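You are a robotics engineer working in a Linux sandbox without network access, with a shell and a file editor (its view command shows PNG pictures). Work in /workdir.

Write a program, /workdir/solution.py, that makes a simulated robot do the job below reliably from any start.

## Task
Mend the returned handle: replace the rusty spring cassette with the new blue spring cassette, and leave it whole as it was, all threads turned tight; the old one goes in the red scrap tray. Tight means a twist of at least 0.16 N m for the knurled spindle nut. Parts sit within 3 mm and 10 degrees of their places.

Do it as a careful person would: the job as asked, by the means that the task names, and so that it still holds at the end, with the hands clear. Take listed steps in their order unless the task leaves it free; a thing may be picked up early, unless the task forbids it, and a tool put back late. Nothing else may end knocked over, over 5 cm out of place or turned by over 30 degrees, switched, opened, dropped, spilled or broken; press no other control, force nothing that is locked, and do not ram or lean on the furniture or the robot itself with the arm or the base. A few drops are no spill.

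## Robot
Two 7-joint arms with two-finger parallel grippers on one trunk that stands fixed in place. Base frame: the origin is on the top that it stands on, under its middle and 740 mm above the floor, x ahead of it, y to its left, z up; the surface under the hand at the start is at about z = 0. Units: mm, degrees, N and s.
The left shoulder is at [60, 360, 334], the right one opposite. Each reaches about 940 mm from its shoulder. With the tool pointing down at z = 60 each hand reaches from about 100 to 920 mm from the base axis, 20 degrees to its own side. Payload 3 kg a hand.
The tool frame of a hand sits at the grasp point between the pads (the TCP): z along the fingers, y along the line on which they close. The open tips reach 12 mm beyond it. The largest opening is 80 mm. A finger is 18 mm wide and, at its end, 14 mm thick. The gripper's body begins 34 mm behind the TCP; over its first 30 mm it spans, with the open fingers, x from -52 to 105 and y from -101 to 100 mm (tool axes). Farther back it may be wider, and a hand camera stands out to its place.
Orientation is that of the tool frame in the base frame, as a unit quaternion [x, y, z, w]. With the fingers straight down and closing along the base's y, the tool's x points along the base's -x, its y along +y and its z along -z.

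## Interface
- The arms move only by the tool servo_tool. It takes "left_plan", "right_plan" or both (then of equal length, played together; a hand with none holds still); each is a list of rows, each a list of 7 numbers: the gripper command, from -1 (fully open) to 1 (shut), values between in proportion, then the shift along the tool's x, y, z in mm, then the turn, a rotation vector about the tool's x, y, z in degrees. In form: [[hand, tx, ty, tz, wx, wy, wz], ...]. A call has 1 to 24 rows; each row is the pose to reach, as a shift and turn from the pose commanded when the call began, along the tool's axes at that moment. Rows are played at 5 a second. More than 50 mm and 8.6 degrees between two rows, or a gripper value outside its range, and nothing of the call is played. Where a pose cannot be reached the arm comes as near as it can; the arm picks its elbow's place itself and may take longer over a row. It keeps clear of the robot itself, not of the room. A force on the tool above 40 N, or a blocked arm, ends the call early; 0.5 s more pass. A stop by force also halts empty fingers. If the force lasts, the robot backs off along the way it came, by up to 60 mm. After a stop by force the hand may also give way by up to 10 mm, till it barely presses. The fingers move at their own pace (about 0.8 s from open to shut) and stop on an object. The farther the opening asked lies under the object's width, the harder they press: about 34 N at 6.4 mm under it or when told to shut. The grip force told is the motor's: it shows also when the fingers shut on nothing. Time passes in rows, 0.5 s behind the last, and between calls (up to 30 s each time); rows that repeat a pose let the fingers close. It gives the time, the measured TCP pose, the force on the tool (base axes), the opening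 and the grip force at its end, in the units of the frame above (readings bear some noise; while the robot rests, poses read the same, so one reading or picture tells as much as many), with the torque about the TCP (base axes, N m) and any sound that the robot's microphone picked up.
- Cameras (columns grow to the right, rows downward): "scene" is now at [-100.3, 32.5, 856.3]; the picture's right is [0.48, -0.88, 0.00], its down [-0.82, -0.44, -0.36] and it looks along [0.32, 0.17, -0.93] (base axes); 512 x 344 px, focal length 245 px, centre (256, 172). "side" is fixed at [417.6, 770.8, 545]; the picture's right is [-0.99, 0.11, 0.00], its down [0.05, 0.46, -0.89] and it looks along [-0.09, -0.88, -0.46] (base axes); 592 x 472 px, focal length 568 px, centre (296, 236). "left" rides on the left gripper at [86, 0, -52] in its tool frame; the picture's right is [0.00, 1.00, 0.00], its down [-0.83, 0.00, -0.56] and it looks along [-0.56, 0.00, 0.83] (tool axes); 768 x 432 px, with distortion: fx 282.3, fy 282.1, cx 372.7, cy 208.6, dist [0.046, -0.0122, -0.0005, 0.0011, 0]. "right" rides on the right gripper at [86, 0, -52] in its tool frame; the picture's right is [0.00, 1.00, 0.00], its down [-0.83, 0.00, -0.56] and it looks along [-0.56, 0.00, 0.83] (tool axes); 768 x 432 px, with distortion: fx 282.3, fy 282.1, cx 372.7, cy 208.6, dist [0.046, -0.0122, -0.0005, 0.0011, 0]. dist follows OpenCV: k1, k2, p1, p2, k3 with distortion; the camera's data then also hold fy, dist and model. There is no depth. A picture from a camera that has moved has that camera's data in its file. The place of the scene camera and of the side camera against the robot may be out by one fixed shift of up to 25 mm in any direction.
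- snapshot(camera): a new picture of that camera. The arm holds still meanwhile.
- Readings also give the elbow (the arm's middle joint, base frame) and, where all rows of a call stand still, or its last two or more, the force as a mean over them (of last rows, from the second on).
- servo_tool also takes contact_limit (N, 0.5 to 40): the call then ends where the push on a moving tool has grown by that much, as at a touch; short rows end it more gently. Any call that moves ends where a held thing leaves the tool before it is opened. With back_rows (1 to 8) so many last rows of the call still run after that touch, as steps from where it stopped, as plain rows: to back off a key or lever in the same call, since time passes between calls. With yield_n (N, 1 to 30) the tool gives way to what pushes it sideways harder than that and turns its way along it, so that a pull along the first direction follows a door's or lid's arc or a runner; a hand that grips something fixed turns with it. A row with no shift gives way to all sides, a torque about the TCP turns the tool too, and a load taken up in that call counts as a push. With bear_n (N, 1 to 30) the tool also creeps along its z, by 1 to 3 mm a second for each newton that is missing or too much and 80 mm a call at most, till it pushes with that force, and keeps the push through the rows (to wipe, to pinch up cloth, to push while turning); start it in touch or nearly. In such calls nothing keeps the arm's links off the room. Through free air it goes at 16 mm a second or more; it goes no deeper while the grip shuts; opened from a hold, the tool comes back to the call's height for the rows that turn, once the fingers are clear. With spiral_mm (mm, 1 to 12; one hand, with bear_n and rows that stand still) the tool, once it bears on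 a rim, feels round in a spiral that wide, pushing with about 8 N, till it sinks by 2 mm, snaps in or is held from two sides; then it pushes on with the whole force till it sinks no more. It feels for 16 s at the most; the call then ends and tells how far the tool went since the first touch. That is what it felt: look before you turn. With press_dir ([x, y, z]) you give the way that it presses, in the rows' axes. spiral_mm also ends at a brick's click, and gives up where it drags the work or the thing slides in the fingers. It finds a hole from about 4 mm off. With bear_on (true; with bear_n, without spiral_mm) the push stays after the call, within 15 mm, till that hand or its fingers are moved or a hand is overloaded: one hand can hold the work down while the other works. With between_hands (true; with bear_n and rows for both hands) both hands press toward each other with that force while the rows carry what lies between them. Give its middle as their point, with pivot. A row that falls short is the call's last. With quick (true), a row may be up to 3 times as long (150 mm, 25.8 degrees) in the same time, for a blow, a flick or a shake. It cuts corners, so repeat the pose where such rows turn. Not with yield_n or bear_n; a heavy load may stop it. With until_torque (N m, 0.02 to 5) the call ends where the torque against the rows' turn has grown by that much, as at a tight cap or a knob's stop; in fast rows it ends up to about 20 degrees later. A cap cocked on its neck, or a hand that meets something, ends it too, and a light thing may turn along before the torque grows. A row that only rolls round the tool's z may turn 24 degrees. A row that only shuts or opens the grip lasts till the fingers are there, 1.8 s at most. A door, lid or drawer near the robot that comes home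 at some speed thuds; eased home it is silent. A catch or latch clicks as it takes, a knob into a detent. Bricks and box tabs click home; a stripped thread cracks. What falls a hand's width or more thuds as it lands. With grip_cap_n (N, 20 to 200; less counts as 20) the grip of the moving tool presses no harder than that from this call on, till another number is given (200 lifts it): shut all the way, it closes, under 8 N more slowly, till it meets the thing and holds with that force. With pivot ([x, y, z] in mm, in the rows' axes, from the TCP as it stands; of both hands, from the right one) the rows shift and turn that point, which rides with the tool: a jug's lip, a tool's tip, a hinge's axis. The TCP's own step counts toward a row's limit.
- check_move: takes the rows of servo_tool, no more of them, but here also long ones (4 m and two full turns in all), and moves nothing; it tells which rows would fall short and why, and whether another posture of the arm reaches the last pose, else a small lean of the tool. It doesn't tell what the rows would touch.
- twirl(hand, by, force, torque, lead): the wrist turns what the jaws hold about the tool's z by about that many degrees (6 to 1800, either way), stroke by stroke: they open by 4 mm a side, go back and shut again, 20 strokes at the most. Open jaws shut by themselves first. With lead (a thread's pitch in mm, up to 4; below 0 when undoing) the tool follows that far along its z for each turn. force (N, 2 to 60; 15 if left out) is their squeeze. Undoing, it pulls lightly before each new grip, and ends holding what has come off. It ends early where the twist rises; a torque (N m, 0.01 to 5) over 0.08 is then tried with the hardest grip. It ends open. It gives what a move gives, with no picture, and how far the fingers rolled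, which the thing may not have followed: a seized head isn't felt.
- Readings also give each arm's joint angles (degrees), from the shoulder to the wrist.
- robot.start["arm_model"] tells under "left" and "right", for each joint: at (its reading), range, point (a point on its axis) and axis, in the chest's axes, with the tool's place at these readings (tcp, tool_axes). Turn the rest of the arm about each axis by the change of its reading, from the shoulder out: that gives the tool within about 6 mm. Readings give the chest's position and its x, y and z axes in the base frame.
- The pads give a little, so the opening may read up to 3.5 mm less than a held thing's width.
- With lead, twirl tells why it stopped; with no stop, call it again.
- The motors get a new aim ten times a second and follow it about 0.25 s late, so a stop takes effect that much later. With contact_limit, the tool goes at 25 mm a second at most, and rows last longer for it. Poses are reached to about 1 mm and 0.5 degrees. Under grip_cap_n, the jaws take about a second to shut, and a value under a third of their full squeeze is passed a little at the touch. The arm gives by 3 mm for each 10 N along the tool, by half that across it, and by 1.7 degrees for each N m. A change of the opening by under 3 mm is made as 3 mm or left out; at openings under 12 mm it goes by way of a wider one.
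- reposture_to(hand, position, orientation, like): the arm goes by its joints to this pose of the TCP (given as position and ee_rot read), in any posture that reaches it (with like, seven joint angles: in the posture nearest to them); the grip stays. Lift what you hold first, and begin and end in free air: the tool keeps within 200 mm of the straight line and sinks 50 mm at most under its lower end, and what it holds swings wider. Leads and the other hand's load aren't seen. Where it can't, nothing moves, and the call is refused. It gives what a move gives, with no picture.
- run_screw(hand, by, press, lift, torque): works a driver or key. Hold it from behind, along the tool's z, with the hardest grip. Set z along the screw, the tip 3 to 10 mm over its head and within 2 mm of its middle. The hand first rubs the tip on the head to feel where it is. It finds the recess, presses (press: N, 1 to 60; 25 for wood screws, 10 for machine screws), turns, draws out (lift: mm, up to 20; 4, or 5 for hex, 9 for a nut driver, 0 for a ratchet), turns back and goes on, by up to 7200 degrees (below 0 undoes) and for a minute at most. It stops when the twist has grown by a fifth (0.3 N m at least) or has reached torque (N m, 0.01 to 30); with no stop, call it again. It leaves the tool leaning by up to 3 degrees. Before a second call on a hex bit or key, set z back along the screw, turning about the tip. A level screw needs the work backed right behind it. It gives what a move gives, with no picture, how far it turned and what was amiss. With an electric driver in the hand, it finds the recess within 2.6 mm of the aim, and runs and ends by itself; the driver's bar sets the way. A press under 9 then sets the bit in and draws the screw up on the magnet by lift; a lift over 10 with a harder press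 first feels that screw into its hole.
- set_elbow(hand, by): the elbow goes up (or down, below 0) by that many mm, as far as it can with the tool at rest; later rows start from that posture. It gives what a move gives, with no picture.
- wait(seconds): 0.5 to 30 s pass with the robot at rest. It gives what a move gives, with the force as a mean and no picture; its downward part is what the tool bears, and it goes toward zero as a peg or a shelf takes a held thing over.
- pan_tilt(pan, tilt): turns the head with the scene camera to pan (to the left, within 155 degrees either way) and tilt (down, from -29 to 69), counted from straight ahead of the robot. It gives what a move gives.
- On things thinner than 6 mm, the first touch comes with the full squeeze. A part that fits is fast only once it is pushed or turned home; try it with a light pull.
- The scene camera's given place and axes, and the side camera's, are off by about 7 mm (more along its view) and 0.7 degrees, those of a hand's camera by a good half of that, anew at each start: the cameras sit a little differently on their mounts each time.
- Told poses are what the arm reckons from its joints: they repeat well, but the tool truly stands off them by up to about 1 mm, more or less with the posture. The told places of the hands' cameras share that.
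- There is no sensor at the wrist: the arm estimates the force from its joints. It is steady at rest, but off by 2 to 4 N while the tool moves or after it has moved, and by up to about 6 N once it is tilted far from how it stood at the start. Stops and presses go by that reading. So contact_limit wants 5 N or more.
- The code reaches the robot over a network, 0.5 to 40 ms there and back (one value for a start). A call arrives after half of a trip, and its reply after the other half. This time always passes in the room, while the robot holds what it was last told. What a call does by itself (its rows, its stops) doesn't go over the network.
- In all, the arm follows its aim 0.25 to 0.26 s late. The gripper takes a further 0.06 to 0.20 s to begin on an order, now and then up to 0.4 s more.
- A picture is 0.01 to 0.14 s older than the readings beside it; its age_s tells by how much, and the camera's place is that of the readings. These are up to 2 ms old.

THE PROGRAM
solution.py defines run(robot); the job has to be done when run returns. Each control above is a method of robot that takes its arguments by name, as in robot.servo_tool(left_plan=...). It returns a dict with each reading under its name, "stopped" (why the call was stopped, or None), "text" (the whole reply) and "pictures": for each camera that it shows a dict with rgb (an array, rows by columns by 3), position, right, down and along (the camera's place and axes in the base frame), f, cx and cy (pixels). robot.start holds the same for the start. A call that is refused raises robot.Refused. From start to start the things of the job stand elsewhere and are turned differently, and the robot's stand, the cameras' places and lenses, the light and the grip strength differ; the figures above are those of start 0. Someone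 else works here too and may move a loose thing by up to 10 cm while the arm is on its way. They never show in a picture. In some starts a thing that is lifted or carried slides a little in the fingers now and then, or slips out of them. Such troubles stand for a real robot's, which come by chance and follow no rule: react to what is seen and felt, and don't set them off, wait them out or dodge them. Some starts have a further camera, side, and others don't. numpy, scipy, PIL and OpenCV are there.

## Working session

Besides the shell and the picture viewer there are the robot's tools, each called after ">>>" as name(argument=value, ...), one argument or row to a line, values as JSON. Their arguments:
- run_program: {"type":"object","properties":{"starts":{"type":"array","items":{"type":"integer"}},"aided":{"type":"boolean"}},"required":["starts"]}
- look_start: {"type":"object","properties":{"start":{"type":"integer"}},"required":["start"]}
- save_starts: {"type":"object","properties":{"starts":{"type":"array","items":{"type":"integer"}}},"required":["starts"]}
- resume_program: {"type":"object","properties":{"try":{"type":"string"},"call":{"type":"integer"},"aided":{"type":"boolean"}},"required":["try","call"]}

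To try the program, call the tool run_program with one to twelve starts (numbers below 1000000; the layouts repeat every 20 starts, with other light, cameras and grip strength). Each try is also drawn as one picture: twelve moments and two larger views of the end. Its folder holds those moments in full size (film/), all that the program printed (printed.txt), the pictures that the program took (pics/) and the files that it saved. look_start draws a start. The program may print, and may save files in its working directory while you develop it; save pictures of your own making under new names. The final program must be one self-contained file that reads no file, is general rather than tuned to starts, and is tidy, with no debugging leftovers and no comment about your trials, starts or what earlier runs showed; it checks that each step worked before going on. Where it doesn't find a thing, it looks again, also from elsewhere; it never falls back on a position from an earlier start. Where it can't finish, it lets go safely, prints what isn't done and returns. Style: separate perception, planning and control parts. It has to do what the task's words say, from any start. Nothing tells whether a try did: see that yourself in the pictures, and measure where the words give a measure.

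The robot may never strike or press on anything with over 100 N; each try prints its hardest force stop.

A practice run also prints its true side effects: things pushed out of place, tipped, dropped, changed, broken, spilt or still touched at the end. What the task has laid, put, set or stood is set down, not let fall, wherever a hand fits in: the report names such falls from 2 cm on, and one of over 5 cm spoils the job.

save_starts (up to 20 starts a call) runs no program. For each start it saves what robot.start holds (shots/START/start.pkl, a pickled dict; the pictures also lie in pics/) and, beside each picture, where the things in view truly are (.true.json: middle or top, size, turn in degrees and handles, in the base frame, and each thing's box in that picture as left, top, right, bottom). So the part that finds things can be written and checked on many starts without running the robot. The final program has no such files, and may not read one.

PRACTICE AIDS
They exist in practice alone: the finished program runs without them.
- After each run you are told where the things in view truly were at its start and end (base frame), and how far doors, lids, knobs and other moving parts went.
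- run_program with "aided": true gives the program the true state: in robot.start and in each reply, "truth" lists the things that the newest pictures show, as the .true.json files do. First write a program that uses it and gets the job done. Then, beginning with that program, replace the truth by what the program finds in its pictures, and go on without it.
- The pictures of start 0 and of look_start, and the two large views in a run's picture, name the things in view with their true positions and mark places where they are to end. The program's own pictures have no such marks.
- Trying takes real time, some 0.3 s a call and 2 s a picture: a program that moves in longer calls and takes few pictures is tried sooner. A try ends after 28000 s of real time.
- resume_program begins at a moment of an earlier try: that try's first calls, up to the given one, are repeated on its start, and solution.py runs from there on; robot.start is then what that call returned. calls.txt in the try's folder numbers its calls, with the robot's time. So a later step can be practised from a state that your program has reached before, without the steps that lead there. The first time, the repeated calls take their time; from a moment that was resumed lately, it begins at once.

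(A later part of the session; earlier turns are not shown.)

```bash
cd /workdir && cat src/a_head.py && cat src/b_perception.py
```

```text
"""Mend the returned handle: swap its rusty spring cassette for the new blue one.

The stack on the square spindle is, from below: spring cassette, stop cam, knurled nut, dust cup.
Units are mm, degrees, N and s. Poses are 4 x 4 matrices in the base frame unless named otherwise.
The file has four parts: what the things look like, perception, planning and control.
"""
import contextlib
import itertools
from dataclasses import dataclass

import cv2
import numpy as np
from scipy.ndimage import gaussian_filter1d
from scipy.optimize import least_squares
from scipy.spatial.transform import Rotation


class Trouble(Exception):
    """A step could not be done."""


class OutOfReach(Trouble):
    """A part can't be taken from where it lies."""


class Mishap(Trouble):
    """Something went wrong that another try may put right."""


class Blocked(Mishap):
    """The arm did not get to where it was sent."""


# ======================================================================================
# Poses
# ======================================================================================

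def shift(x, y, z):
    pose = np.eye(4)
    pose[:3, 3] = x, y, z
    return pose


def turn(x, y, z):
    pose = np.eye(4)
    pose[:3, :3] = Rotation.from_rotvec([x, y, z], degrees=True).as_matrix()
    return pose


def frame(place, yaw=0.0):
    return shift(*place) @ turn(0, 0, yaw)


def tool_pose(place, yaw, lean=0.0):
    """Fingers down, the camera toward yaw + 180; a lean tips the fingers toward the camera's side."""
    return frame(place, yaw) @ turn(0, 180, 0) @ turn(0, lean, 0)


def raised(pose, height):
    return shift(0, 0, height) @ pose


def inverse(pose):
    return np.linalg.inv(pose)


def carry(pose, points):
    """Points (n, 3) moved by one pose or by a stack of them."""
    return points @ np.swapaxes(pose[..., :3, :3], -1, -2) + pose[..., None, :3, 3]


def heading(pose):
    return bearing(pose[:3, 0])


def tilt(pose):
    return float(np.degrees(np.arccos(min(1.0, abs(pose[2, 2])))))


def wrap(angle):
    return (angle + 180.0) % 360.0 - 180.0


def apart(a, b):
    """Level distance between two poses."""
    return float(np.linalg.norm(a[:2, 3] - b[:2, 3]))


def unit(vectors):
    return vectors / (np.linalg.norm(vectors, axis=-1, keepdims=True) + 1e-9)


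def bearing(vector):
    return float(np.degrees(np.arctan2(vector[1], vector[0])))


def rotation_vector(pose):
    return Rotation.from_matrix(pose[:3, :3]).as_rotvec(degrees=True)


def grid(half_x, half_y, step):
    x, y = np.meshgrid(np.arange(-half_x, half_x + 1e-6, step), np.arange(-half_y, half_y + 1e-6, step))
    return np.c_[x.ravel(), y.ravel(), np.zeros(x.size)]


# ======================================================================================
# The things
# ======================================================================================
# An outline is an array of edge points, one row each: place (3), level outward normal (2), the
# height of the wall under the edge, the colour channel, and whether the inside is higher (1) or
# lower (-1) in that channel, or either (0).

LIGHT, BLUE, YELLOW, RED, BROWN = range(5)


def ring(radius, z, channel, sign, count, wall=0.0, skip=0.0):
    angle = np.radians(np.linspace(skip, 360 - skip, count, endpoint=bool(skip)))
    c, s = np.cos(angle), np.sin(angle)
    return np.c_[radius * c, radius * s, np.full(count, z), c, s, np.tile([wall, channel, sign], (count, 1))]


def side(start, end, z, channel, sign, count, wall=0.0):
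    """A straight edge with the inside to its left."""
    start, along = np.array(start, float), np.subtract(end, start)
    points = start + np.linspace(0.15, 0.85, count)[:, None] * along
    normal = np.array([along[1], -along[0]]) / np.linalg.norm(along)
    return np.c_[points, np.tile([z, *normal, wall, channel, sign], (count, 1))]


def oblong(x0, x1, y0, y1, z, channel, sign, count, wall=0.0):
    corners = [(x0, y0), (x1, y0), (x1, y1), (x0, y1)]
    return np.vstack([side(corners[i], corners[(i + 1) % 4], z, channel, sign, count, wall) for i in range(4)])


def lug(root, reach, half, z, channel, sign):
    corners = [(root, -half), (reach, -half), (reach, half), (root, half)]
    return np.vstack([side(corners[i], corners[i + 1], z, channel, sign, 6, z) for i in range(3)])


def drum_edges(radius, height, channel, sign, bore):
    """The edges that a round part shows from any side, with x toward the camera: its contour, and those on its face."""
    flanks = [(0, s * radius, z, 0, s, 0, channel, sign) for s in (-1, 1) for z in np.linspace(0.15, 0.85, 5) * height]
    return (np.vstack([ring(radius, height, channel, sign, 24, wall=height), flanks]),
            np.vstack([ring(radius, height, LIGHT, 0, 7, skip=110) * [-1, 1, 1, -1, 1, 1, 1, 1],
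                       ring(bore, height, channel if sign else LIGHT, -1, 12 * (bore > 0))]))


@dataclass(frozen=True, eq=False)
class Part:
    """A loose round part. Its frame is under its middle, with x toward the lug, if it has one."""
    name: str
    radius: float
    height: float
    reach: float          # radius with the lug
    rise: float           # how far above its underside the finger tips take it
    rests: tuple          # heights at which its underside may rest on the spindle, its seat first
    lug_way: float        # its yaw in the handle
    rings: np.ndarray     # the edges that look the same however it is turned
    marks: np.ndarray     # the edges that show how it is turned
    body: tuple           # the edges that it shows however it has fallen
    tint: tuple           # the range of its hue (red is 0, yellow 90) and that of its saturation
    plain: float          # the score by which it is plainly known then
    telltale: tuple       # an edge that only one face has (radius, channel, sign), and whether that is the underside

    @property
    def seat(self):
        return self.rests[0]

    @property
    def keyed(self):
        return len(self.marks) > 0

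    @property
    def opening(self):
        """How wide the jaws open to go round it."""
        return 2 * self.radius + 20

    @property
    def play(self):
        """How far it can slide down in the fingers before they lose it."""
        return self.height - self.rise

    @property
    def outline(self):
        return np.vstack([self.rings, self.marks])

    @property
    def flip(self):
        """From its frame to the frame that it seems to have when it lies upside down, and back."""
        return shift(0, 0, self.height) @ turn(180, 0, 0)

    def middle(self, pose):
        return pose[:3, 3] + pose[:3, 2] * self.height / 2

    def middle_height(self, upness):
        """How high its middle is above level ground, where its axis has that upward part."""
        return self.radius * np.sqrt(np.maximum(0, 1 - upness ** 2)) + self.height / 2 * np.abs(upness)


def cassette(name, channel, tint, telltale):
    marks = np.vstack([lug(18.7, 24.0, 3.5, 12, channel, 1), oblong(-4.2, 4.2, -4.2, 4.2, 13, channel, -1, 4)])
    return Part(name, 18.7, 13, 24.3, 3.5, (80, SQUARE_TOP, STUD_TOP), -90,
                ring(18.7, 13, channel, 1, 48, wall=13, skip=18), marks,
                drum_edges(18.7, 13, channel, 1, 4.7), tint, 0.8, telltale)


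# The handle's frame is on the bench under the spindle, with y toward the yellow label.
HOLDER_FOOT = 8.0
PLATE_TOP = 80.0
SQUARE_TOP = 101.0
STUD_TOP = 110.0
LABEL = oblong(-12, 12, 40, 80, PLATE_TOP, YELLOW, 1, 10)
HOLDER = np.vstack([LABEL, side((-55, 150), (-55, -150), 8, LIGHT, -1, 16, wall=8),
                    side((-55, -150), (55, -150), 8, LIGHT, -1, 6, wall=8),
                    side((55, -150), (55, 150), 8, LIGHT, -1, 16, wall=8),
                    side((55, 150), (-55, 150), 8, LIGHT, -1, 6, wall=8)])
CUP_TOP = np.vstack([ring(28, 120, channel, 1, 24) for channel in (YELLOW, LIGHT)])
PLATE = np.vstack([LABEL] + [side((32 * s, y * s), (32 * s, (y + 60) * s), PLATE_TOP, LIGHT, 1, 8)
                             for s in (-1, 1) for y in (-92, 32)])
THREAD_PITCH = 1.0
THREAD_TURNS = 6.2

NO_MARKS = np.zeros((0, 8))
NEW = cassette("blue spring cassette", BLUE, (-140, -90, 0.12, 9), (16.0, BLUE, -1, False))
OLD = cassette("rusty spring cassette", BROWN, (9, 45, 0.14, 9), None)
CAM = Part("stop cam", 13.2, 9, 22.5, 1.8, (93, SQUARE_TOP, STUD_TOP), 90,
           ring(13.2, 8.6, YELLOW, 1, 36, wall=8.2, skip=30),
           np.vstack([lug(13.2, 22.0, 5.0, 7, YELLOW, 1), oblong(-4.25, 4.25, -4.25, 4.25, 9, YELLOW, -1, 5)]),
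           drum_edges(13.2, 9, YELLOW, 1, 4.7), (45, 85, 0.2, 9), 0.85, None)
NUT = Part("spindle nut", 12.8, 12, 13, 1.8, (102, 102 + THREAD_TURNS * THREAD_PITCH), 0,
           np.vstack([ring(12.8, 12, LIGHT, 0, 32, wall=12), ring(3.3, 12, LIGHT, -1, 20)]), NO_MARKS,
           drum_edges(12.8, 12, LIGHT, 0, 3.3), (-180, 180, 0, 0.3), 0.45, (9.2, LIGHT, 1, True))
CUP = Part("dust cup", 28, 40, 28, 16, (80,), 0,
           np.vstack([ring(28, 38, channel, 1, 48, wall=38) for channel in (YELLOW, LIGHT)]), NO_MARKS,
           drum_edges(28, 40, YELLOW, 1, 0), (35, 95, 0.04, 0.2), 0.5, (26.0, LIGHT, -1, True))

TRAY = oblong(-55, 55, -75, 75, 26, RED, 1, 10, wall=26)
TRAY_FLOOR = 4.0

# The leaflet's frame is under the middle of its front edge, with x away from the reader. Its print is
# given as patches (left, right, bottom, top, brightness) on the sloping board.
LEAFLET_SLOPE = turn(0, 30, 0)
LEAFLET_PRINT = [(195, -70, 280, 296, -1), (-62, -192, 48, 90, -1), (-55, -180, 126, 136, -1),
                 (80, 0, 72, 84, -1), (20, -35, 46, 64, -1), (180, 115, 192, 210, -1), (95, -195, 144, 154, -1),
                 (198, 130, 14, 32, -1), (-58, -195, 14, 32, 1), (-58, -195, 102, 118, 1), (95, -45, 14, 30, 1),
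                 (95, -45, 118, 136, 1), (195, 108, 146, 172, 1), (95, -195, 226, 240, 1), (-85, -200, 280, 298, 1)]


# ======================================================================================
# Perception
# ======================================================================================

SEEN = 0.5                                      # the share of its outline by which a part counts as seen


class View:
    """One picture of a hand camera: colour channels, and where points of the room lie in it."""

    def __init__(self, picture, mount_error):
        rgb = picture["rgb"].astype(np.float32)
        middle = rgb[: rgb.shape[0] * 2 // 3].reshape(-1, 3)[::5]
        plain = middle[middle.sum(1) > np.percentile(middle.sum(1), 45)]
        cast = np.median(plain / (plain.mean(1, keepdims=True) + 1), axis=0)
        rgb = cv2.GaussianBlur(rgb / (cast * np.median(plain.mean(1)) + 1), (0, 0), 0.6)
        r, g, b = np.moveaxis(rgb, 2, 0)
        self.rgb = rgb
        grey = (r + g + b) / 3
        self.channels = np.stack([np.sqrt(grey), b - r, (r + g) / 2 - b, 1.5 * (r - g), (g - b) / (grey + 0.1)], axis=-1)
        axes = np.array([picture["right"], picture["down"], picture["along"]], float).T
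        self.told = np.eye(4)
        self.told[:3, :3] = Rotation.from_matrix(axes).as_matrix()
        self.told[:3, 3] = picture["position"]
        self.lens = picture["f"], picture.get("fy", picture["f"]), picture["cx"], picture["cy"]
        self.distortion = np.array(picture.get("dist", np.zeros(5)), float)
        self.correct(mount_error)

    def correct(self, mount_error):
        self.pose = self.told @ shift(*mount_error[:3]) @ turn(*mount_error[3:])
        self.place = self.pose[:3, 3]
        self.aim = self.place - self.pose[:3, 2] * self.place[2] / min(self.pose[2, 2], -0.3)

    def project(self, points):
        local = (points - self.place) @ self.pose[:3, :3]
        depth = np.maximum(local[..., 2], 1.0)
        x, y = np.clip(local[..., 0] / depth, -1.6, 1.6), np.clip(local[..., 1] / depth, -1.2, 1.2)
        k1, k2, p1, p2, k3 = self.distortion
        r2 = x * x + y * y
        stretch = 1 + r2 * (k1 + r2 * (k2 + r2 * k3))
        fx, fy, cx, cy = self.lens
        return np.stack([cx + fx * (x * stretch + 2 * p1 * x * y + p2 * (r2 + 2 * x * x)),
                         cy + fy * (y * stretch + 2 * p2 * x * y + p1 * (r2 + 2 * y * y))], axis=-1)

    def inside(self, pixels):
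        rows, columns = self.channels.shape[:2]
        u, v = pixels[..., 0], pixels[..., 1]
        return (u >= 1) & (u < columns - 2) & (v >= 1) & (v < rows - 2)

    def sample(self, pixels, channel):
        """Interpolated values of the given channels; outside the picture those of its border."""
        rows, columns = self.channels.shape[:2]
        u, v = np.clip(pixels[..., 0], 0, columns - 1.001), np.clip(pixels[..., 1], 0, rows - 1.001)
        i, j = v.astype(int), u.astype(int)
        a, b, c = v - i, u - j, self.channels
        return ((c[i, j, channel] * (1 - b) + c[i, j + 1, channel] * b) * (1 - a)
                + (c[i + 1, j, channel] * (1 - b) + c[i + 1, j + 1, channel] * b) * a)

    def pixel_size(self, points):
        return np.linalg.norm(points - self.place, axis=-1) / self.lens[0]

    def seen_edges(self, outline, pose, offsets=0.0):
        """Places and normals of an outline's edges; a wall that faces the camera ends at its foot."""
        normals = outline[:, 3:5] @ pose[:3, :2].T
        points = carry(pose, outline[:, :3]) + offsets
        facing = ((self.place - points) * normals).sum(-1) > 0
        return points - (facing * outline[:, 5])[..., None] * pose[:3, 2], normals


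def contrast(view, outline, points, normals, width, plain=0.15):
    """How well (up to 1) the picture shows each of the outline's edges, for sets of their places and normals.

    A step as large as plain counts nearly in full. One that may go either way must stand out from the grain inside.
    """
    channel, sign = outline[:, 6].astype(int), outline[:, 7]
    across = normals * np.maximum(width, view.pixel_size(points))[..., None]
    outside = view.project(points + across)
    inner = view.sample(view.project(points - across), channel)
    step = inner - view.sample(outside, channel)
    grain = 0 if sign.all() else inner - view.sample(view.project(points - 2.2 * across), channel)
    return np.tanh(np.where(sign == 0, np.abs(step) - np.abs(grain), step * sign) / plain) * view.inside(outside)


def by_score(found):
    return found[1]


def batches(rows):
    return np.array_split(rows, len(rows) // 1500 + 1)


def contrast_scores(view, outline, pose, offsets, width=1.2):
    """How well the outline fits the picture with its pose moved by each of the offsets."""
    return np.concatenate([contrast(view, outline, *view.seen_edges(outline, pose, batch[:, None]), width).mean(1)
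                           for batch in batches(offsets)])


def best_turn(view, outline, pose, yaws, offsets, width=1.2):
    """The best of the pose's variants, turned by the yaws and moved by the offsets, with its score."""
    table = np.array([contrast_scores(view, outline, pose @ turn(0, 0, yaw), offsets, width) for yaw in yaws])
    i, j = np.unravel_index(table.argmax(), table.shape)
< truncated lines 350-419 >
...and within span of it, and the fit's share."""
    step = float(np.clip(view.pixel_size(near[:3, 3]) * 1.5, 1.2, 2.2))
    offsets = grid(span, span, step)
    offsets = offsets[view.inside(view.project(near[:3, 3] + offsets + [0, 0, part.height]))]
    if allowed is not None and len(offsets):
        offsets = offsets[allowed(near[:3, 3] + offsets)]
    if not len(offsets):
        return near, 0.0
    scores = contrast_scores(view, part.rings[::2], near, offsets)
    yaws = np.arange(0, 360, 6.0) if part.keyed else [0.0]
    tries = [best_turn(view, part.outline, shift(*offset) @ near, yaws, grid(step, step, step / 2))
             for offset in peaks(offsets, scores, 3, part.radius / 2)]
    pose, share = fit_level([view], part.outline, max(tries, key=by_score)[0])
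    return (pose if part.keyed else frame(pose[:3, 3], heading(near))), share


def find_on_spindle(view, part, handle):
    """The part's pose on the spindle, at its seat or caught higher up, and the fit's share.

    The nut's rim is faint and as wide as the cam under it, so half of its share is that it hides the cam's brass.
    """
    def at(height):
        yaws = np.arange(0, 360, 5.0) if part.keyed else [0.0]
        pose, _ = best_turn(view, part.outline, raised(handle, height), yaws, grid(1, 1, 1))
        values, share = fit_edges([view], part.outline, lambda v: shift(*v[:3]) @ pose @ turn(0, 0, v[3]),
                                  (0.4, 0.4, 0.4, 10))
        return frame(raised(handle, height)[:3, 3], heading(pose) + values[3] * part.keyed), share

    pose, share = max(map(at, part.rests), key=lambda found: found[1] + 0.1 * (found[0][2, 3] == part.seat))
    if part is NUT:
        share = (share + likely(view, NUT, carry(pose, ring(8, 0, LIGHT, 0, 12)[:, :3])).mean()) / 2
    return pose, share


def likely(view, part, points):
    """Which of the points are in the picture and have the part's colour there; for the grey nut, also some detail."""
    pixels, scale = view.project(points), 1 / view.pixel_size(view.aim)
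    seen = view.inside(pixels)
    u, v = (pixels * seen[:, None]).round().astype(int).T
    smooth = cv2.GaussianBlur(view.rgb, (0, 0), 4 * scale)
    if part is NUT:
        seen &= cv2.GaussianBlur(np.abs(view.rgb - smooth).mean(-1), (0, 0), 6 * scale)[v, u] > 0.028
    r, g, b = smooth[v, u].T
    hue, saturation = np.degrees(np.arctan2(g - b, r - g)), np.hypot(g - b, r - g) / ((r + g + b) / 3 + 0.1)
    least_hue, most_hue, least, most = part.tint
    return seen & (least_hue <= hue) & (hue <= most_hue) & (least <= saturation) & (saturation <= most)


def unchanged(pairs, points):
    """Which of the points have nothing new round them, by pairs of earlier and later pictures from the same places."""
    patches, seen, changed = points[:, None] + grid(8, 8, 4), np.zeros(len(points)), np.zeros(len(points))
    for before, after in pairs:
        old, new = (view.sample(view.project(patches), LIGHT) for view in (before, after))
        inside = after.inside(after.project(points))
        seen += inside
        changed += inside & ((new - old).std(1) > 0.025 + 0.25 * old.std(1))
    return (seen >= 3) & (changed < 2)


def nut_scores(view, middles, turned, squareness, contour):
    """The nut mirrors what is round it and has a faint contour, so its dark bore and its knurl count as well."""
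    ribs = [ring(NUT.radius, z, LIGHT, 0, 17, skip=120)[:, :3] * [-1, 1, 1] for z in (-1.5, 1.5)]
    spots = np.vstack([*ribs, ring(6.3, 6, LIGHT, 0, 8)[:, :3], [0, 0, 5.5]])
    pixels = view.project(middles + spots @ turned)
    light = view.sample(pixels, LIGHT)
    grey = np.abs(view.sample(pixels, BLUE)) < 0.25 * (light ** 2 + 0.1)
    lower, upper, face, centre = np.split(light, [17, 34, 42], axis=1)
    along = np.abs(upper - lower)
    knurl = np.tanh((np.abs(np.diff(lower + upper)) - along[:, 1:] - along[:, :-1]) / 0.08).mean(1)
    darker = np.tanh((face - centre) / 0.15)
    bore = (darker.mean(1) + darker.min(1)) / 2
    scores = np.average([contour, knurl, bore], axis=0, weights=[
        np.full(len(bore), 1.5), 1.5 * (1 - squareness ** 2), np.clip(3 * squareness - 0.3, 0, 1)])
    greyness = np.where(squareness > 0.75, grey[:, 34:42].mean(1), grey[:, :34].mean(1))
    return scores * (1 + greyness) / 2 * view.inside(pixels).all(1)


def lie_scores(view, part, lies, width):
    """How well the part fits the picture for each way to lie: a row of its middle and the direction of its axis.

    Half of the score is that of the worst of the four sides, so that a bar or a corner won't pass for the part.
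    """
    edges, on_face = np.vstack(part.body), np.repeat([False, True], [len(some) for some in part.body])
    middles, axes = lies[:, None, :3], lies[:, None, 3:]
    rays = unit(view.place - middles)
    squareness = (rays * axes).sum(-1, keepdims=True)
    z = np.where(squareness < 0, -axes, axes)
    y = unit(np.cross(z, rays))
    turned = np.concatenate([np.cross(y, z), y, z], axis=1)
    points, normals = middles + (edges[:, :3] - [0, 0, part.height / 2]) @ turned, edges[:, 3:5] @ turned[:, :2]
    points -= ((((view.place - points) * normals).sum(-1) > 0) * edges[:, 5])[..., None] * z
    outward = unit((np.abs(squareness) + 0.05) * normals - (normals * rays).sum(-1, keepdims=True) * z)
    values = contrast(view, edges, points, outward, width, plain=0.05)
    if part is NUT:
        return nut_scores(view, middles, turned, np.abs(squareness[:, 0, 0]), values[:, ~on_face].mean(1))
    weights = np.where(on_face, np.minimum(1, 2 * np.abs(squareness[..., 0])), 1)
    ways = outward @ np.concatenate([y, -y, np.cross(y, rays), np.cross(rays, y)], axis=1).swapaxes(1, 2)
    sides = np.maximum(ways, 0) ** 4 * ~on_face[:, None]
    return ((values * weights).sum(1) / weights.sum(1) + ((values[..., None] * sides).sum(1) / sides.sum(1)).min(1)) / 2


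def mean_lie_scores(views, part, lies, width):
    return np.concatenate([np.mean([lie_scores(view, part, batch, width) for view in views], axis=0)
                           for batch in batches(lies)])


def refine_lie(views, part, lies, floor):
    """Vary the best of the ways to lie ever more finely. Returns the pose that fits best, and its score.

    No lie sinks into the floor, and one that rests on it, flat or on the rim, is preferred to one that leans.
    """
    chance = np.random.default_rng(0)
    spread = np.array([0.4, 0.4, 0.4 if len(views) > 1 else 0.1, 0.05, 0.05, 0.05])
    for width in (3.0, 2.5, 2.0, 1.6, 1.3, 1.0, 0.8, 0.8):
        resting = lies.copy()
        resting[:, 3:] *= np.where(np.abs(lies[:, 5:]) > 0.7, [0, 0, 1], [1, 1, 0])
        resting[:, 2] = 0
        kept = []
        for family in (resting, lies):
            family[:, 3:] = unit(family[:, 3:])
            family[:, 2] = np.maximum(family[:, 2], floor(family[:, :3]) + part.middle_height(family[:, 5]))
            scores = mean_lie_scores(views, part, family, width)
            kept.append((family[np.argsort(-scores)[:20]], scores.max()))
        best = np.vstack([family for family, _ in kept])
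        lies = np.vstack([best, np.repeat(best, 15, axis=0) + chance.normal(size=(15 * len(best), 6)) * width * spread])
    (lie, *_), score = kept[int(kept[1][1] > kept[0][1] + 0.08)]
    axis = lie[3:] * (-1 if lie[5] < 0 else 1)
    slope = np.degrees(np.arctan2(np.hypot(*axis[:2]), axis[2]))
    return frame(lie[:3], bearing(axis)) @ turn(0, slope, 0) @ shift(0, 0, -part.height / 2), score


def find_fallen(views, part, places, floor):
    """How the part may lie, flat, leaning or on its side, at any of the places: a few poses with their scores."""
    places = places[np.mean([likely(view, part, places + [0, 0, part.middle_height(0.9)]) for view in views], 0) >= 0.5]
    if not len(places):
        return []
    axes = [(turn(0, 0, yaw) @ turn(0, slope, 0))[:3, 2]
            for slope, yaws in ((0, [0]), (45, range(0, 360, 45)), (90, range(0, 180, 15))) for yaw in yaws]
    lies = np.vstack([np.c_[places + [0, 0, part.middle_height(axis[2])], np.tile(axis, (len(places), 1))]
                      for axis in axes])
    scores, levels = mean_lie_scores(views, part, lies, 2.5), floor(lies[:, :3])
    middles = [middle for level in set(levels) for middle in peaks(lies[levels == level, :3], scores[levels == level], 3, 15)]
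    found = [refine_lie(views, part, lies[np.linalg.norm(lies[:, :3] - middle, axis=1) < 10], floor) for middle in middles]
    return sorted(found, key=by_score, reverse=True)


@dataclass
class Sighting:
    """How a part that was lost seems to lie. From a sureness of 1 on it is plainly known."""
    sureness: float = 0.0
    pose: np.ndarray = None
    flat: bool = False          # on the spindle or on something else that is known


def sight_part(views, part, near, room):
    """What close views from several sides show of a part near that place."""
    places = room.resting_places(part, near, 18)
    found = find_fallen(views, part, np.vstack([places, places + [0, 0, 8]]), room.floor_for(part))
    if not found:
        return Sighting()
    pose, sureness = found[0][0], found[0][1] / part.plain
    if tilt(pose) > 15:
        return Sighting(sureness, pose)
    level = frame(part.middle(pose) - [0, 0, part.height / 2])
    above_floor = level[2, 3] - room.floor(level[None, :3, 3])[0]
    if apart(level, room.handle) < 4:
        fits = [find_on_spindle(views[-1], part, room.handle)]
    elif abs(above_floor) < 2:
        fits = [find_part(view, part, raised(level, -above_floor), 3) for view in views]
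    else:
        return Sighting(sureness, level)
    share = np.median([share for _, share in fits])
    if share > SEEN + 0.15 and sureness > 0.7:
        return Sighting(max(1, sureness), fits[0][0], True)
    return Sighting(sureness, fits[0][0], True) if share > SEEN and tilt(pose) < 1 else Sighting(sureness, level)


def upside_down(view, part, pose):
    """Whether a part that lies flat shows its underside. It takes a close and slanted view to tell."""
    if part.telltale is None:
        return False
    radius, channel, sign, underneath = part.telltale
    near_arc = ring(radius, part.height, channel, sign, 15, skip=135)
    strength = find_edges(view, near_arc, frame(pose[:3, 3], bearing(pose[:3, 3] - view.place)), 2.5)[2]
    return (np.median(strength) > 0.15) == underneath


def colour_blobs(view, channel, least, height, area_range):
    """Level patches of a colour at a height, of about the given area, as poses with y along their length."""
    colour = view.channels[..., channel] / (view.rgb.mean(-1) + 0.15)
    mask = cv2.morphologyEx((colour > least).astype(np.uint8), cv2.MORPH_CLOSE, np.ones((3, 3), np.uint8))
    fx, fy, cx, cy = view.lens
    matrix = np.array([[fx, 0, cx], [0, fy, cy], [0, 0, 1.0]])
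    found = []
    for contour in cv2.findContours(mask, cv2.RETR_EXTERNAL, cv2.CHAIN_APPROX_SIMPLE)[0]:
        flat = cv2.undistortPoints(contour.astype(np.float64), matrix, view.distortion)[:, 0]
        rays = np.c_[flat, np.ones(len(flat))] @ view.pose[:3, :3].T
        if len(rays) < 4 or rays[:, 2].max() > -0.2:
            continue
        points = view.place + rays * ((height - view.place[2]) / rays[:, 2:])
        (x, y), (width, length), angle = cv2.minAreaRect(points[:, :2].astype(np.float32))
        if area_range[0] < width * length < area_range[1]:
            found.append(frame((x, y, 0), wrap(2 * (angle + (90 if width > length else 0))) / 2))
    return found


def find_handle(view):
    """The handle in its holder, found by its yellow label and the cup next to that; None if it isn't seen."""
    tries = []
    for label, way in itertools.product(colour_blobs(view, YELLOW, 0.45, PLATE_TOP, (550, 1400)), (0, 180)):
        pose, score = max((best_turn(view, HOLDER, label @ turn(0, 0, way + yaw) @ shift(0, -60, 0), [0.0],
                                     grid(4, 4, 2), 3.0) for yaw in range(-8, 9, 2)), key=by_score)
        if best_turn(view, CUP_TOP, pose, [0.0], grid(8, 8, 2), 3.0)[1] > 0.25:
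            tries.append((pose, score))
    pose, score = max(tries, key=by_score, default=(None, 0))
    return fit_level([view], HOLDER, pose)[0] if score > 0.5 else None


def find_tray(view, last=None):
    """The red tray, where it was last or elsewhere; None if it isn't seen."""
    guesses = colour_blobs(view, RED, 0.6, 20, (13000, 26000)) + ([] if last is None else [last])
    tries = [fit_level([view], TRAY, tray, reaches=(10, 5, 2.5)) for tray in guesses]
    pose, share = max(tries, key=by_score, default=(None, 0))
    return pose if share > 0.4 else None


def find_leaflet(views, handle):
    """The leaflet that stands behind the handle, found by its print; None if it isn't seen."""
    patches = [(np.c_[np.zeros(14), np.tile(np.linspace(left, right, 7), 2), np.repeat([bottom + 2, top - 2], 7)],
                np.full(14, shade)) for left, right, bottom, top, shade in LEAFLET_PRINT]
    spots = carry(LEAFLET_SLOPE, np.vstack([patch[0] for patch in patches]))
    shades = np.concatenate([patch[1] for patch in patches])

    def scores(pose, offsets):
        total = 0.0
        for view in views:
            pixels = view.project(carry(pose, spots) + offsets[:, None])
            seen = view.inside(pixels)
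            light = np.minimum(view.sample(pixels, LIGHT), 1.1)
            count = seen.sum(1, keepdims=True) + 1e-6
            light = (light - (light * seen).sum(1, keepdims=True) / count) * seen
            total = total + (light * shades).sum(1) / np.sqrt(((light ** 2).sum(1) + 0.3) * len(shades))
        return total / len(views)

    pose, score = handle @ shift(200, 0, 0), 0.0
    for offsets, yaws in ((grid(144, 240, 12), np.arange(-32, 33, 4)), (grid(12, 12, 3), np.arange(-4, 5))):
        table = np.array([scores(pose @ turn(0, 0, yaw), offsets) for yaw in yaws])
        i, j = np.unravel_index(table.argmax(), table.shape)
        pose, score = shift(*offsets[j]) @ pose @ turn(0, 0, yaws[i]), table[i, j]
    return pose if score > 0.35 else None


def calibrate(views, handle):
    """From close views of the handle from several sides: the camera's mount error and the handle's pose."""
    label = np.array([[0, 60, PLATE_TOP]])
    seen = [view.project(carry(best_turn(view, PLATE, handle, [0.0], grid(14, 14, 1))[0], label)) for view in views]
    spread = np.array([4, 4, 4, 0.4, 0.4, 0.4, 10, 10, 2])

    def pose_of(values):
        for view in views:
            view.correct(values[:6])
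        return shift(*values[6:8], 0) @ handle @ turn(0, 0, values[8])

    def label_misses(values):
        middle = carry(pose_of(values), label)
        return np.r_[np.ravel([view.project(middle) - pixel for view, pixel in zip(views, seen)]) / 2, values / spread]

    rough = least_squares(label_misses, np.zeros(9)).x
    values, share = fit_edges(views, PLATE, lambda values: pose_of(rough + values), spread, reaches=(6, 3, 2, 1.5))
    return (rough + values)[:6], pose_of(rough + values), share
```

```bash
cd /workdir && sed -n 98,175p src/b_perception.py
```

```text
def best_turn(view, outline, pose, yaws, offsets, width=1.2):
    """The best of the pose's variants, turned by the yaws and moved by the offsets, with its score."""
    table = np.array([contrast_scores(view, outline, pose @ turn(0, 0, yaw), offsets, width) for yaw in yaws])
    i, j = np.unravel_index(table.argmax(), table.shape)
    return shift(*offsets[j]) @ pose @ turn(0, 0, yaws[i]), table[i, j]


def find_edges(view, outline, pose, reach):
    """For each edge point: the pixel of the strongest fitting edge across it, its normal, its strength."""
    points, normals = view.seen_edges(outline, pose)
    pixels = view.project(points)
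    along = view.project(points + 0.5 * np.cross(pose[:3, 2], normals)) - pixels
    across = np.c_[-along[:, 1], along[:, 0]] / (np.linalg.norm(along, axis=1, keepdims=True) + 1e-9)
    across *= np.sign(((view.project(points + 0.5 * normals) - pixels) * across).sum(1))[:, None]
    steps = np.arange(-reach - 3, reach + 3.01, 0.25)
    profile = view.sample(pixels[:, None] + steps[:, None] * across[:, None], outline[:, 6:7].astype(int))
    fall = -gaussian_filter1d(profile, 2.5, axis=1, order=1, mode="nearest") * 12
    fall = np.where(outline[:, 7:8] == 0, np.abs(fall), fall * outline[:, 7:8])
    peak = (fall > np.roll(fall, 1, 1)) & (fall >= np.roll(fall, -1, 1)) & (np.abs(steps) <= reach)
    best = np.argmax(fall * peak * (1 - 0.4 * (steps / reach) ** 2), axis=1).clip(1, len(steps) - 2)
    before, strength, after = (fall[np.arange(len(best)), best + k] for k in (-1, 0, 1))
    place = steps[best] + 0.125 * (before - after) / np.minimum(before - 2 * strength + after, -1e-9)
    found = peak[np.arange(len(best)), best] & view.inside(pixels)
    return pixels + np.where(found, place, 0)[:, None] * across, across, np.where(found, strength, 0)


def fit_edges(views, outline, pose_of, spread, reaches=(3, 2, 1.5), faint=0.04):
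    """Fit parameters, each expected within its spread of zero, so that the outline lies on the edges.

    Returns the parameters and the share of the outline that then lies on an edge.
    """
    spread = np.array(spread, float)
    values = np.zeros(len(spread))

    def misses(values):
        pose = pose_of(values)
        return np.concatenate([((view.project(view.seen_edges(outline, pose)[0]) - pixels) * across).sum(1)
                               for view, (pixels, across, _) in zip(views, edges)])

    for reach in reaches:
        pose = pose_of(values)
        edges = [find_edges(view, outline, pose, reach) for view in views]
        strength = np.concatenate([edge[2] for edge in edges])
        weight = np.clip(strength / (3 * faint), 0, 1) * (strength > faint)
        scale = reach / 4

        def residuals(values):
            miss = misses(values)
            return np.r_[weight * np.sign(miss) * np.sqrt(np.log1p((miss / scale) ** 2)), values / spread]

        values = least_squares(residuals, values, x_scale=spread, max_nfev=25).x
    return values, float(np.mean((np.abs(misses(values)) < 1.0) & (strength > faint)))


def fit_level(views, outline, pose, **options):
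    """Refine the place and yaw of a thing whose height is known."""
    def pose_of(v):
        return shift(v[0], v[1], 0) @ pose @ turn(0, 0, v[2])

    values, share = fit_edges(views, outline, pose_of, (5, 5, 10), **options)
    return pose_of(values), share


def peaks(offsets, scores, count, spacing):
    """The best few offsets that lie apart from one another."""
    scores, chosen = scores.copy(), []
    while len(chosen) < count and np.isfinite(scores.max()):
        chosen.append(offsets[scores.argmax()])
        scores[np.linalg.norm(offsets - chosen[-1], axis=1) < spacing] = -np.inf
    return chosen


def find_part(view, part, near, span, allowed=None):
    """The part's pose, standing at the height of the pose near and within span of it, and the fit's share."""
    step = float(np.clip(view.pixel_size(near[:3, 3]) * 1.5, 1.2, 2.2))
    offsets = grid(span, span, step)
    offsets = offsets[view.inside(view.project(near[:3, 3] + offsets + [0, 0, part.height]))]
```

```bash
cd /workdir && sed -n 1,300p src/c_planning.py
```

```text
# ======================================================================================
# Planning
# ======================================================================================

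HOVER = 75.0                                    # the hand looks at its work from this far back
DRAWN_IN = np.array([0.0, -30, 0, 140, 0, 70, 0])
CLOSEST = 3.0                                   # least gap between the arm and the room
ELBOW_ROOM = 24.0                               # the robot keeps its arms this much farther apart
RELAY = 4.0                                     # what it costs to set a part down and take it anew
SWEEP = 4.0                                     # what it costs to take a part from aside
WIDEST = 80.0
MEETING = (400.0, 0.0, 420.0)                   # where one hand passes a part to the other
OTHER = {"left": "right", "right": "left"}
FINGER_BALLS, FOREARM_BALLS = 16, 13
LEANS = (0, 10, -10, 20, -20, 30, 40)
EVERY_WAY = np.arange(0, 360, 15)
CAMERA_PLACE, CAMERA_AXIS = np.array([86.0, 0, -52]), np.array([-0.56, 0, 0.83])
STRAIGHT_DOWN = 34                              # the lean at which the camera looks straight down


def part_balls(part):
    """Balls (x, y, z, radius) that cover a part, in its frame."""
    size = min(part.height / 2, 7.0)
    angles = np.radians(np.arange(0, 360, 30))
    rim = (part.radius - size + 2) * np.c_[np.cos(angles), np.sin(angles)]
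    return np.array([(x, y, z, size) for x, y in [*rim, (0, 0), (part.reach - size, 0)] for z in (size, part.height - size)])


def hand_balls(opening):
    """Balls (x, y, z, radius) that cover the hand, in the tool frame; those of the fingers come first."""
    half = opening / 2
    fingers = [(x, s * (half + y), z, r) for s in (-1, 1) for x in (-3, 3)
               for y, z, r in ((7, 5, 7), (8, -6, 8), (14, -18, 10), (20, -28, 11))]
    body = [(x, y, z, 16) for x in (-15, 15) for y in np.linspace(-86, 86, 8) for z in (-50, -78, -106)]
    block = [(-45, y, z, 9) for y in (-9, 9) for z in (-41, -62)]
    camera = [(86, 0, -52, 21), (66, 0, -74, 11), (46, 0, -90, 11)]
    wrist = [(0, 0, z, 48) for z in (-135, -175, -215)]
    return np.array(fingers + body + block + camera + wrist, float)


class Chain:
    """The kinematics of one arm. Its methods take stacks of postures, in degrees."""

    def __init__(self, model, chest):
        self.zero = np.array(model["at"], float)
        self.low, self.high = np.array(model["range"], float).T
        self.points = carry(chest, np.array(model["point"], float))
        self.axes = np.array(model["axis"], float) @ chest[:3, :3].T
        self.axes /= np.linalg.norm(self.axes, axis=1, keepdims=True)
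        self.tool = chest @ shift(*model["tcp"])
        self.tool[:3, :3] = chest[:3, :3] @ Rotation.from_matrix(np.transpose(model["tool_axes"])).as_matrix()
        self.shoulder = self.points[1]

    def forward(self, joints):
        """The tool's poses, and a point on and the direction of each joint's axis."""
        joints = np.atleast_2d(joints)
        link, points, axes = np.tile(np.eye(4), (len(joints), 1, 1)), [], []
        for point, axis, angles in zip(self.points, self.axes, (joints - self.zero).T):
            points.append(link[:, :3, :3] @ point + link[:, :3, 3])
            axes.append(link[:, :3, :3] @ axis)
            step = np.tile(np.eye(4), (len(joints), 1, 1))
            step[:, :3, :3] = Rotation.from_rotvec(np.outer(angles, axis), degrees=True).as_matrix()
            step[:, :3, 3] = point - step[:, :3, :3] @ point
            link = link @ step
        return link @ self.tool, np.stack(points, 1), np.stack(axes, 1)

    def usual_postures(self, tools, swivel=0.0):
        """Rough postures with the elbow up, from which to solve for the tool poses."""
        x, y = (tools[:, :2, 3] - 200 * tools[:, :2, 2] - self.shoulder[:2]).T
        facing = np.degrees(np.arctan2(y, x)) * self.axes[0, 2]
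        joints = np.tile([0.0, 10, swivel, 130, 0, 40, 0], (len(tools), 1))
        joints[:, 0] = facing - swivel
        error = np.swapaxes(self.forward(joints)[0], 1, 2)[:, :3, :3] @ tools[:, :3, :3]
        roll = np.degrees(np.arctan2(error[:, 1, 0] - error[:, 0, 1], error[:, 0, 0] + error[:, 1, 1]))
        joints[:, 6] = roll * np.sign(self.axes[6] @ self.tool[:3, 2])
        return joints

    def solve(self, tools, joints):
        """Postures for the tool poses, near the given ones, and how far they keep from the joints' ends."""
        joints, middle = np.array(joints, float), (self.low[6] + self.high[6]) / 2
        for _ in range(25):
            poses, points, axes = self.forward(joints)
            twist = Rotation.from_matrix(tools[:, :3, :3] @ np.swapaxes(poses[:, :3, :3], 1, 2)).as_rotvec()
            error = np.c_[(tools - poses)[:, :3, 3] / 300, twist]
            if np.abs(error).max() < 1e-4:
                break
            rates = np.concatenate([np.cross(axes, poses[:, None, :3, 3] - points) / 300, axes], axis=2)
            change = (rates @ np.linalg.solve(np.swapaxes(rates, 1, 2) @ rates + 1e-3 * np.eye(6),
                                              error[..., None]))[..., 0]
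            joints += np.degrees(change * np.minimum(1, 0.4 / (np.abs(change).max(1, keepdims=True) + 1e-9)))
            joints[:, :6] = joints[:, :6].clip(self.low[:6], self.high[:6])
        joints[:, 6] = middle + wrap(joints[:, 6] - middle)
        slack = np.minimum(joints - self.low, self.high - joints).min(1)
        return joints, np.where(np.abs(error).max(1) < 2e-3, slack, -1.0)

    def roll_to_middle(self, joints):
        """The turn about the tool's z that brings the last joint to the middle of its range."""
        return ((self.low[6] + self.high[6]) / 2 - joints[6]) * np.sign(self.axes[6] @ self.tool[:3, 2])

    def drawn_in(self, joints):
        """The posture with the hand high and near the shoulder, facing the same way."""
        return np.r_[joints[0] + joints[2], DRAWN_IN[1:6], joints[6]].clip(self.low + 5, self.high - 5)

    def parked(self, spot):
        """The posture with the hand out to the side, and the slim side of the shoulder toward a spot close by."""
        way = spot[:2] - self.shoulder[:2]
        facing = np.clip(bearing(way) * self.axes[0, 2], -40, 100) if np.linalg.norm(way) < 280 else 40
        return np.array([facing, -10, -50 - facing, 115, 0, 65, 0])

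    def balls(self, joints):
        """The tool's poses, and the centres and radii of balls that cover the forearm and the upper arm."""
        poses, points, axes = self.forward(joints)
        shoulder, elbow, wrist = points[:, 1], points[:, 3], points[:, 5]
        forearm = axes[:, 4] * np.sign(((wrist - elbow) * axes[:, 4]).sum(1, keepdims=True))
        balls = [(wrist - back * forearm, radius) for back, radius in ((0, 55), (240, 60), (310, 60))]
        balls += [(wrist - back * forearm + s * out * axes[:, 5], radius) for s in (-1, 1)
                  for back, out, radius in ((0, 78, 52), (60, 85, 42), (120, 70, 42), (180, 30, 55))]
        balls += [(elbow + s * 55 * axes[:, 3], 60) for s in (-1, 1)]
        balls += [(shoulder + share * (points[:, 2] - shoulder), 62) for share in (0.35, 0.7)]
        balls += [(shoulder + s * 72 * axes[:, 1], 60) for s in (-1, 1)]
        return poses, np.stack([centre for centre, _ in balls], 1), np.array([radius for _, radius in balls], float)

    def forearm(self, joints):
        """The centres and radii of the balls that cover the forearm."""
        _, centres, radii = self.balls(joints)
        return centres[:, :FOREARM_BALLS], radii[:FOREARM_BALLS]


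def box(pose, x0, x1, y0, y1, z0, z1):
    middle = shift((x0 + x1) / 2, (y0 + y1) / 2, (z0 + z1) / 2)
    return inverse(pose @ middle), np.array([x1 - x0, y1 - y0, z1 - z0]) / 2, 0.0


def drum(pose, radius, z0, z1):
    return inverse(pose @ shift(0, 0, (z0 + z1) / 2)), np.array([radius, (z1 - z0) / 2]), 0.0


def ball(centre, radius):
    return shift(*-centre), np.zeros(3), radius


def top(solid):
    into, half, rounding = solid
    return inverse(into)[2, 3] + half[-1] + rounding


def gaps(solids, centres, radii):
    """For each set of balls (n, k, 3): its least distance from the solids."""
    least = np.full(len(centres), np.inf)
    for into, half, rounding in solids:
        local = np.abs(centres @ into[:3, :3].T + into[:3, 3])
        if len(half) == 2:
            local = np.stack([np.hypot(local[..., 0], local[..., 1]), local[..., 2]], axis=-1)
        beyond = local - half
        distance = np.linalg.norm(np.maximum(beyond, 0), axis=-1) + np.minimum(beyond.max(-1), 0)
        least = np.minimum(least, (distance - rounding - radii).min(-1))
    return least


class Room:
    """What is known of the bench: the fixed things, and where the loose parts lie."""

    def __init__(self, chains):
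        self.chains = chains
        self.handle = self.tray = self.leaflet = None
        self.parts = {}
        self.fallen = set()             # parts that lie askew or on other things
        self.upside_down = set()        # these have the poses that they seem to have
        self.make_way(np.zeros(3))

    def make_way(self, spot):
        """Choose for each arm how it waits while the other works at the spot."""
        self.parking = {side: chain.parked(spot) for side, chain in self.chains.items()}

    def clamps(self):
        return [] if self.handle is None else [box(self.handle, -50, 50, y - 14, y + 14, 0, 94) for y in (-100, 100)]

    def trunk(self):
        """The robot's mast and the feet of its arms."""
        here = np.eye(4)
        solids = [drum(here, 48, 0, 85), box(here, -170, 78, -28, 28, 84, 108),
                  box(shift(-15, 0, 100) @ turn(0, -10, 0), -18, 18, -16, 16, 0, 800)]
        for chain in self.chains.values():
            foot = shift(*chain.shoulder[:2], 0)
            solids += [box(foot, -155, 0, -95, 95, 0, 100), drum(foot, 103, 0, 141), drum(foot, 64, 141, 390)]
        return solids

    def furniture(self):
        if self.handle is None:
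            return [box(np.eye(4), 130, 1000, -700, 700, 0, 275)]
        solids = self.clamps() + [box(self.handle, *size) for size in (
            (-56, 56, -151, 151, 0, 8), (-36, 36, -124, 124, 0, PLATE_TOP - 1), (-80, 0, -13, 13, 0, 40),
            (-4, 4, -4, 4, 0, 110))]
        solids += [box(self.handle, 225, 800, -900, 900, 0, 140), box(self.handle, 385, 800, -900, 900, 0, 900)]
        if self.leaflet is None:
            solids.append(box(self.handle @ shift(70, 0, 0) @ LEAFLET_SLOPE, 0, 300, -330, 330, 0, 310))
        else:
            solids += [box(self.leaflet @ LEAFLET_SLOPE, -6, 10, -215, 215, 0, 312),
                       box(self.leaflet, 40, 200, -215, 215, 0, 70)]
        if self.tray is not None:
            solids += [box(self.tray, *size, 0, 27) for size in (
                (-57, -50, -77, 77), (50, 57, -77, 77), (-57, 57, -77, -70), (-57, 57, 70, 77))]
        return solids

    def loose(self, without):
        return [drum(pose, part.reach, 0, part.height) for part, pose in self.parts.items() if part not in without]

    def parked_arm(self, working):
        chain = self.chains[OTHER[working]]
        _, centres, radii = chain.balls(self.parking[OTHER[working]])
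        return ([ball(centre, radius + ELBOW_ROOM) for centre, radius in zip(centres[0], radii)]
                + [drum(shift(*chain.shoulder[:2], 0), 60 + ELBOW_ROOM, 140, 390)])

    def stacked(self):
        return [part for part, pose in self.parts.items() if self.handle is not None and apart(pose, self.handle) < 6]

    def over_handle(self, pose):
        return self.handle is not None and bool((np.abs((inverse(self.handle) @ pose)[:2, 3]) < (60, 130)).all())

    def in_tray(self, part):
        return part in self.parts and self.floor(part.middle(self.parts[part])[None])[0] == TRAY_FLOOR

    def set_handle(self, handle):
        """Take a better pose for the handle, and with it for the parts on its spindle."""
        self.parts.update({part: handle @ inverse(self.handle) @ self.parts[part] for part in self.stacked()})
        self.handle = handle

    def floor(self, places):
        """The height of the bench, the tray, the holder or the handle's plate at each of the places (n, 3)."""
        heights = np.zeros(len(places))
        for pose, half, height in ((self.tray, (50, 70), TRAY_FLOOR), (self.handle, (55, 150), HOLDER_FOOT),
                                   (self.handle, (33, 120), PLATE_TOP)):
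            heights[(np.abs(carry(inverse(pose), places)[:, :2]) < half).all(1)] = height
        return heights

    def floor_for(self, part):
        """The same with the other parts on it. The cup is hollow and goes over them."""
        def floor(places):
            heights = self.floor(places)
            for other, pose in self.parts.items() if part is not CUP else ():
                on_it = np.linalg.norm(places[:, :2] - pose[:2, 3], axis=1) < other.radius
                heights = np.maximum(heights, on_it * (pose[2, 3] + other.height))
            return heights

        return floor

    def resting_places(self, part, spot, span):
        """The places round the spot where a fallen part may rest, and those on top of the stud."""
        step = min(part.radius / 4, 5)
        places = grid(span, span, step) + spot
        places[:, 2] = self.floor_for(part)(places)
        on_stud = grid(16, 16, step) + raised(self.handle, STUD_TOP)[:3, 3]
        return np.vstack([places[(places[:, 2] > 0) | self.open_bench(places, 2)],
                          on_stud[np.abs(on_stud - spot)[:, :2].max(1) <= span]])

    def open_bench(self, places, gap, without=()):
        """Which of the places (n, 3) have that much free bench round them."""
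        solids = self.trunk() + self.furniture() + self.loose(without) + [box(self.tray, -57, 57, -77, 77, 0, 27)]
        return gaps(solids, places[:, None] * [1, 1, 0] + [0, 0, 6], gap) > 0


@dataclass
class Goal:
    """The poses in which a part may end, and what each costs."""
    places: np.ndarray
    costs: np.ndarray
    kind: str = "bench"

    @classmethod
    def among(cls, kind, spots, costs, yaws):
        places = np.array([spot @ turn(0, 0, yaw) for spot in spots for yaw in yaws])
        return cls(places, np.repeat(np.array(costs, float), len(yaws)), kind)


@dataclass
class Leg:
    """One carry of a part: by which arm, with which grip (the tool's pose in the part's frame), and where to.

    In a tight place the wide open jaws come down aside of the part and sweep it to their middle.
    """
    side: str
    grip: np.ndarray
    aside: float
    opening: float
    goal: Goal
    cost: float

    def tool(self, pose):
        return pose @ self.grip @ shift(0, self.aside, 0)


class Planner:
    """Chooses arm, grip, places and ways that keep clear of the room."""

    def __init__(self, room):
        self.room = room
        self.shunned = {side: [] for side in room.chains}       # postures in which an arm was blocked
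        self.shunned_places = []
```

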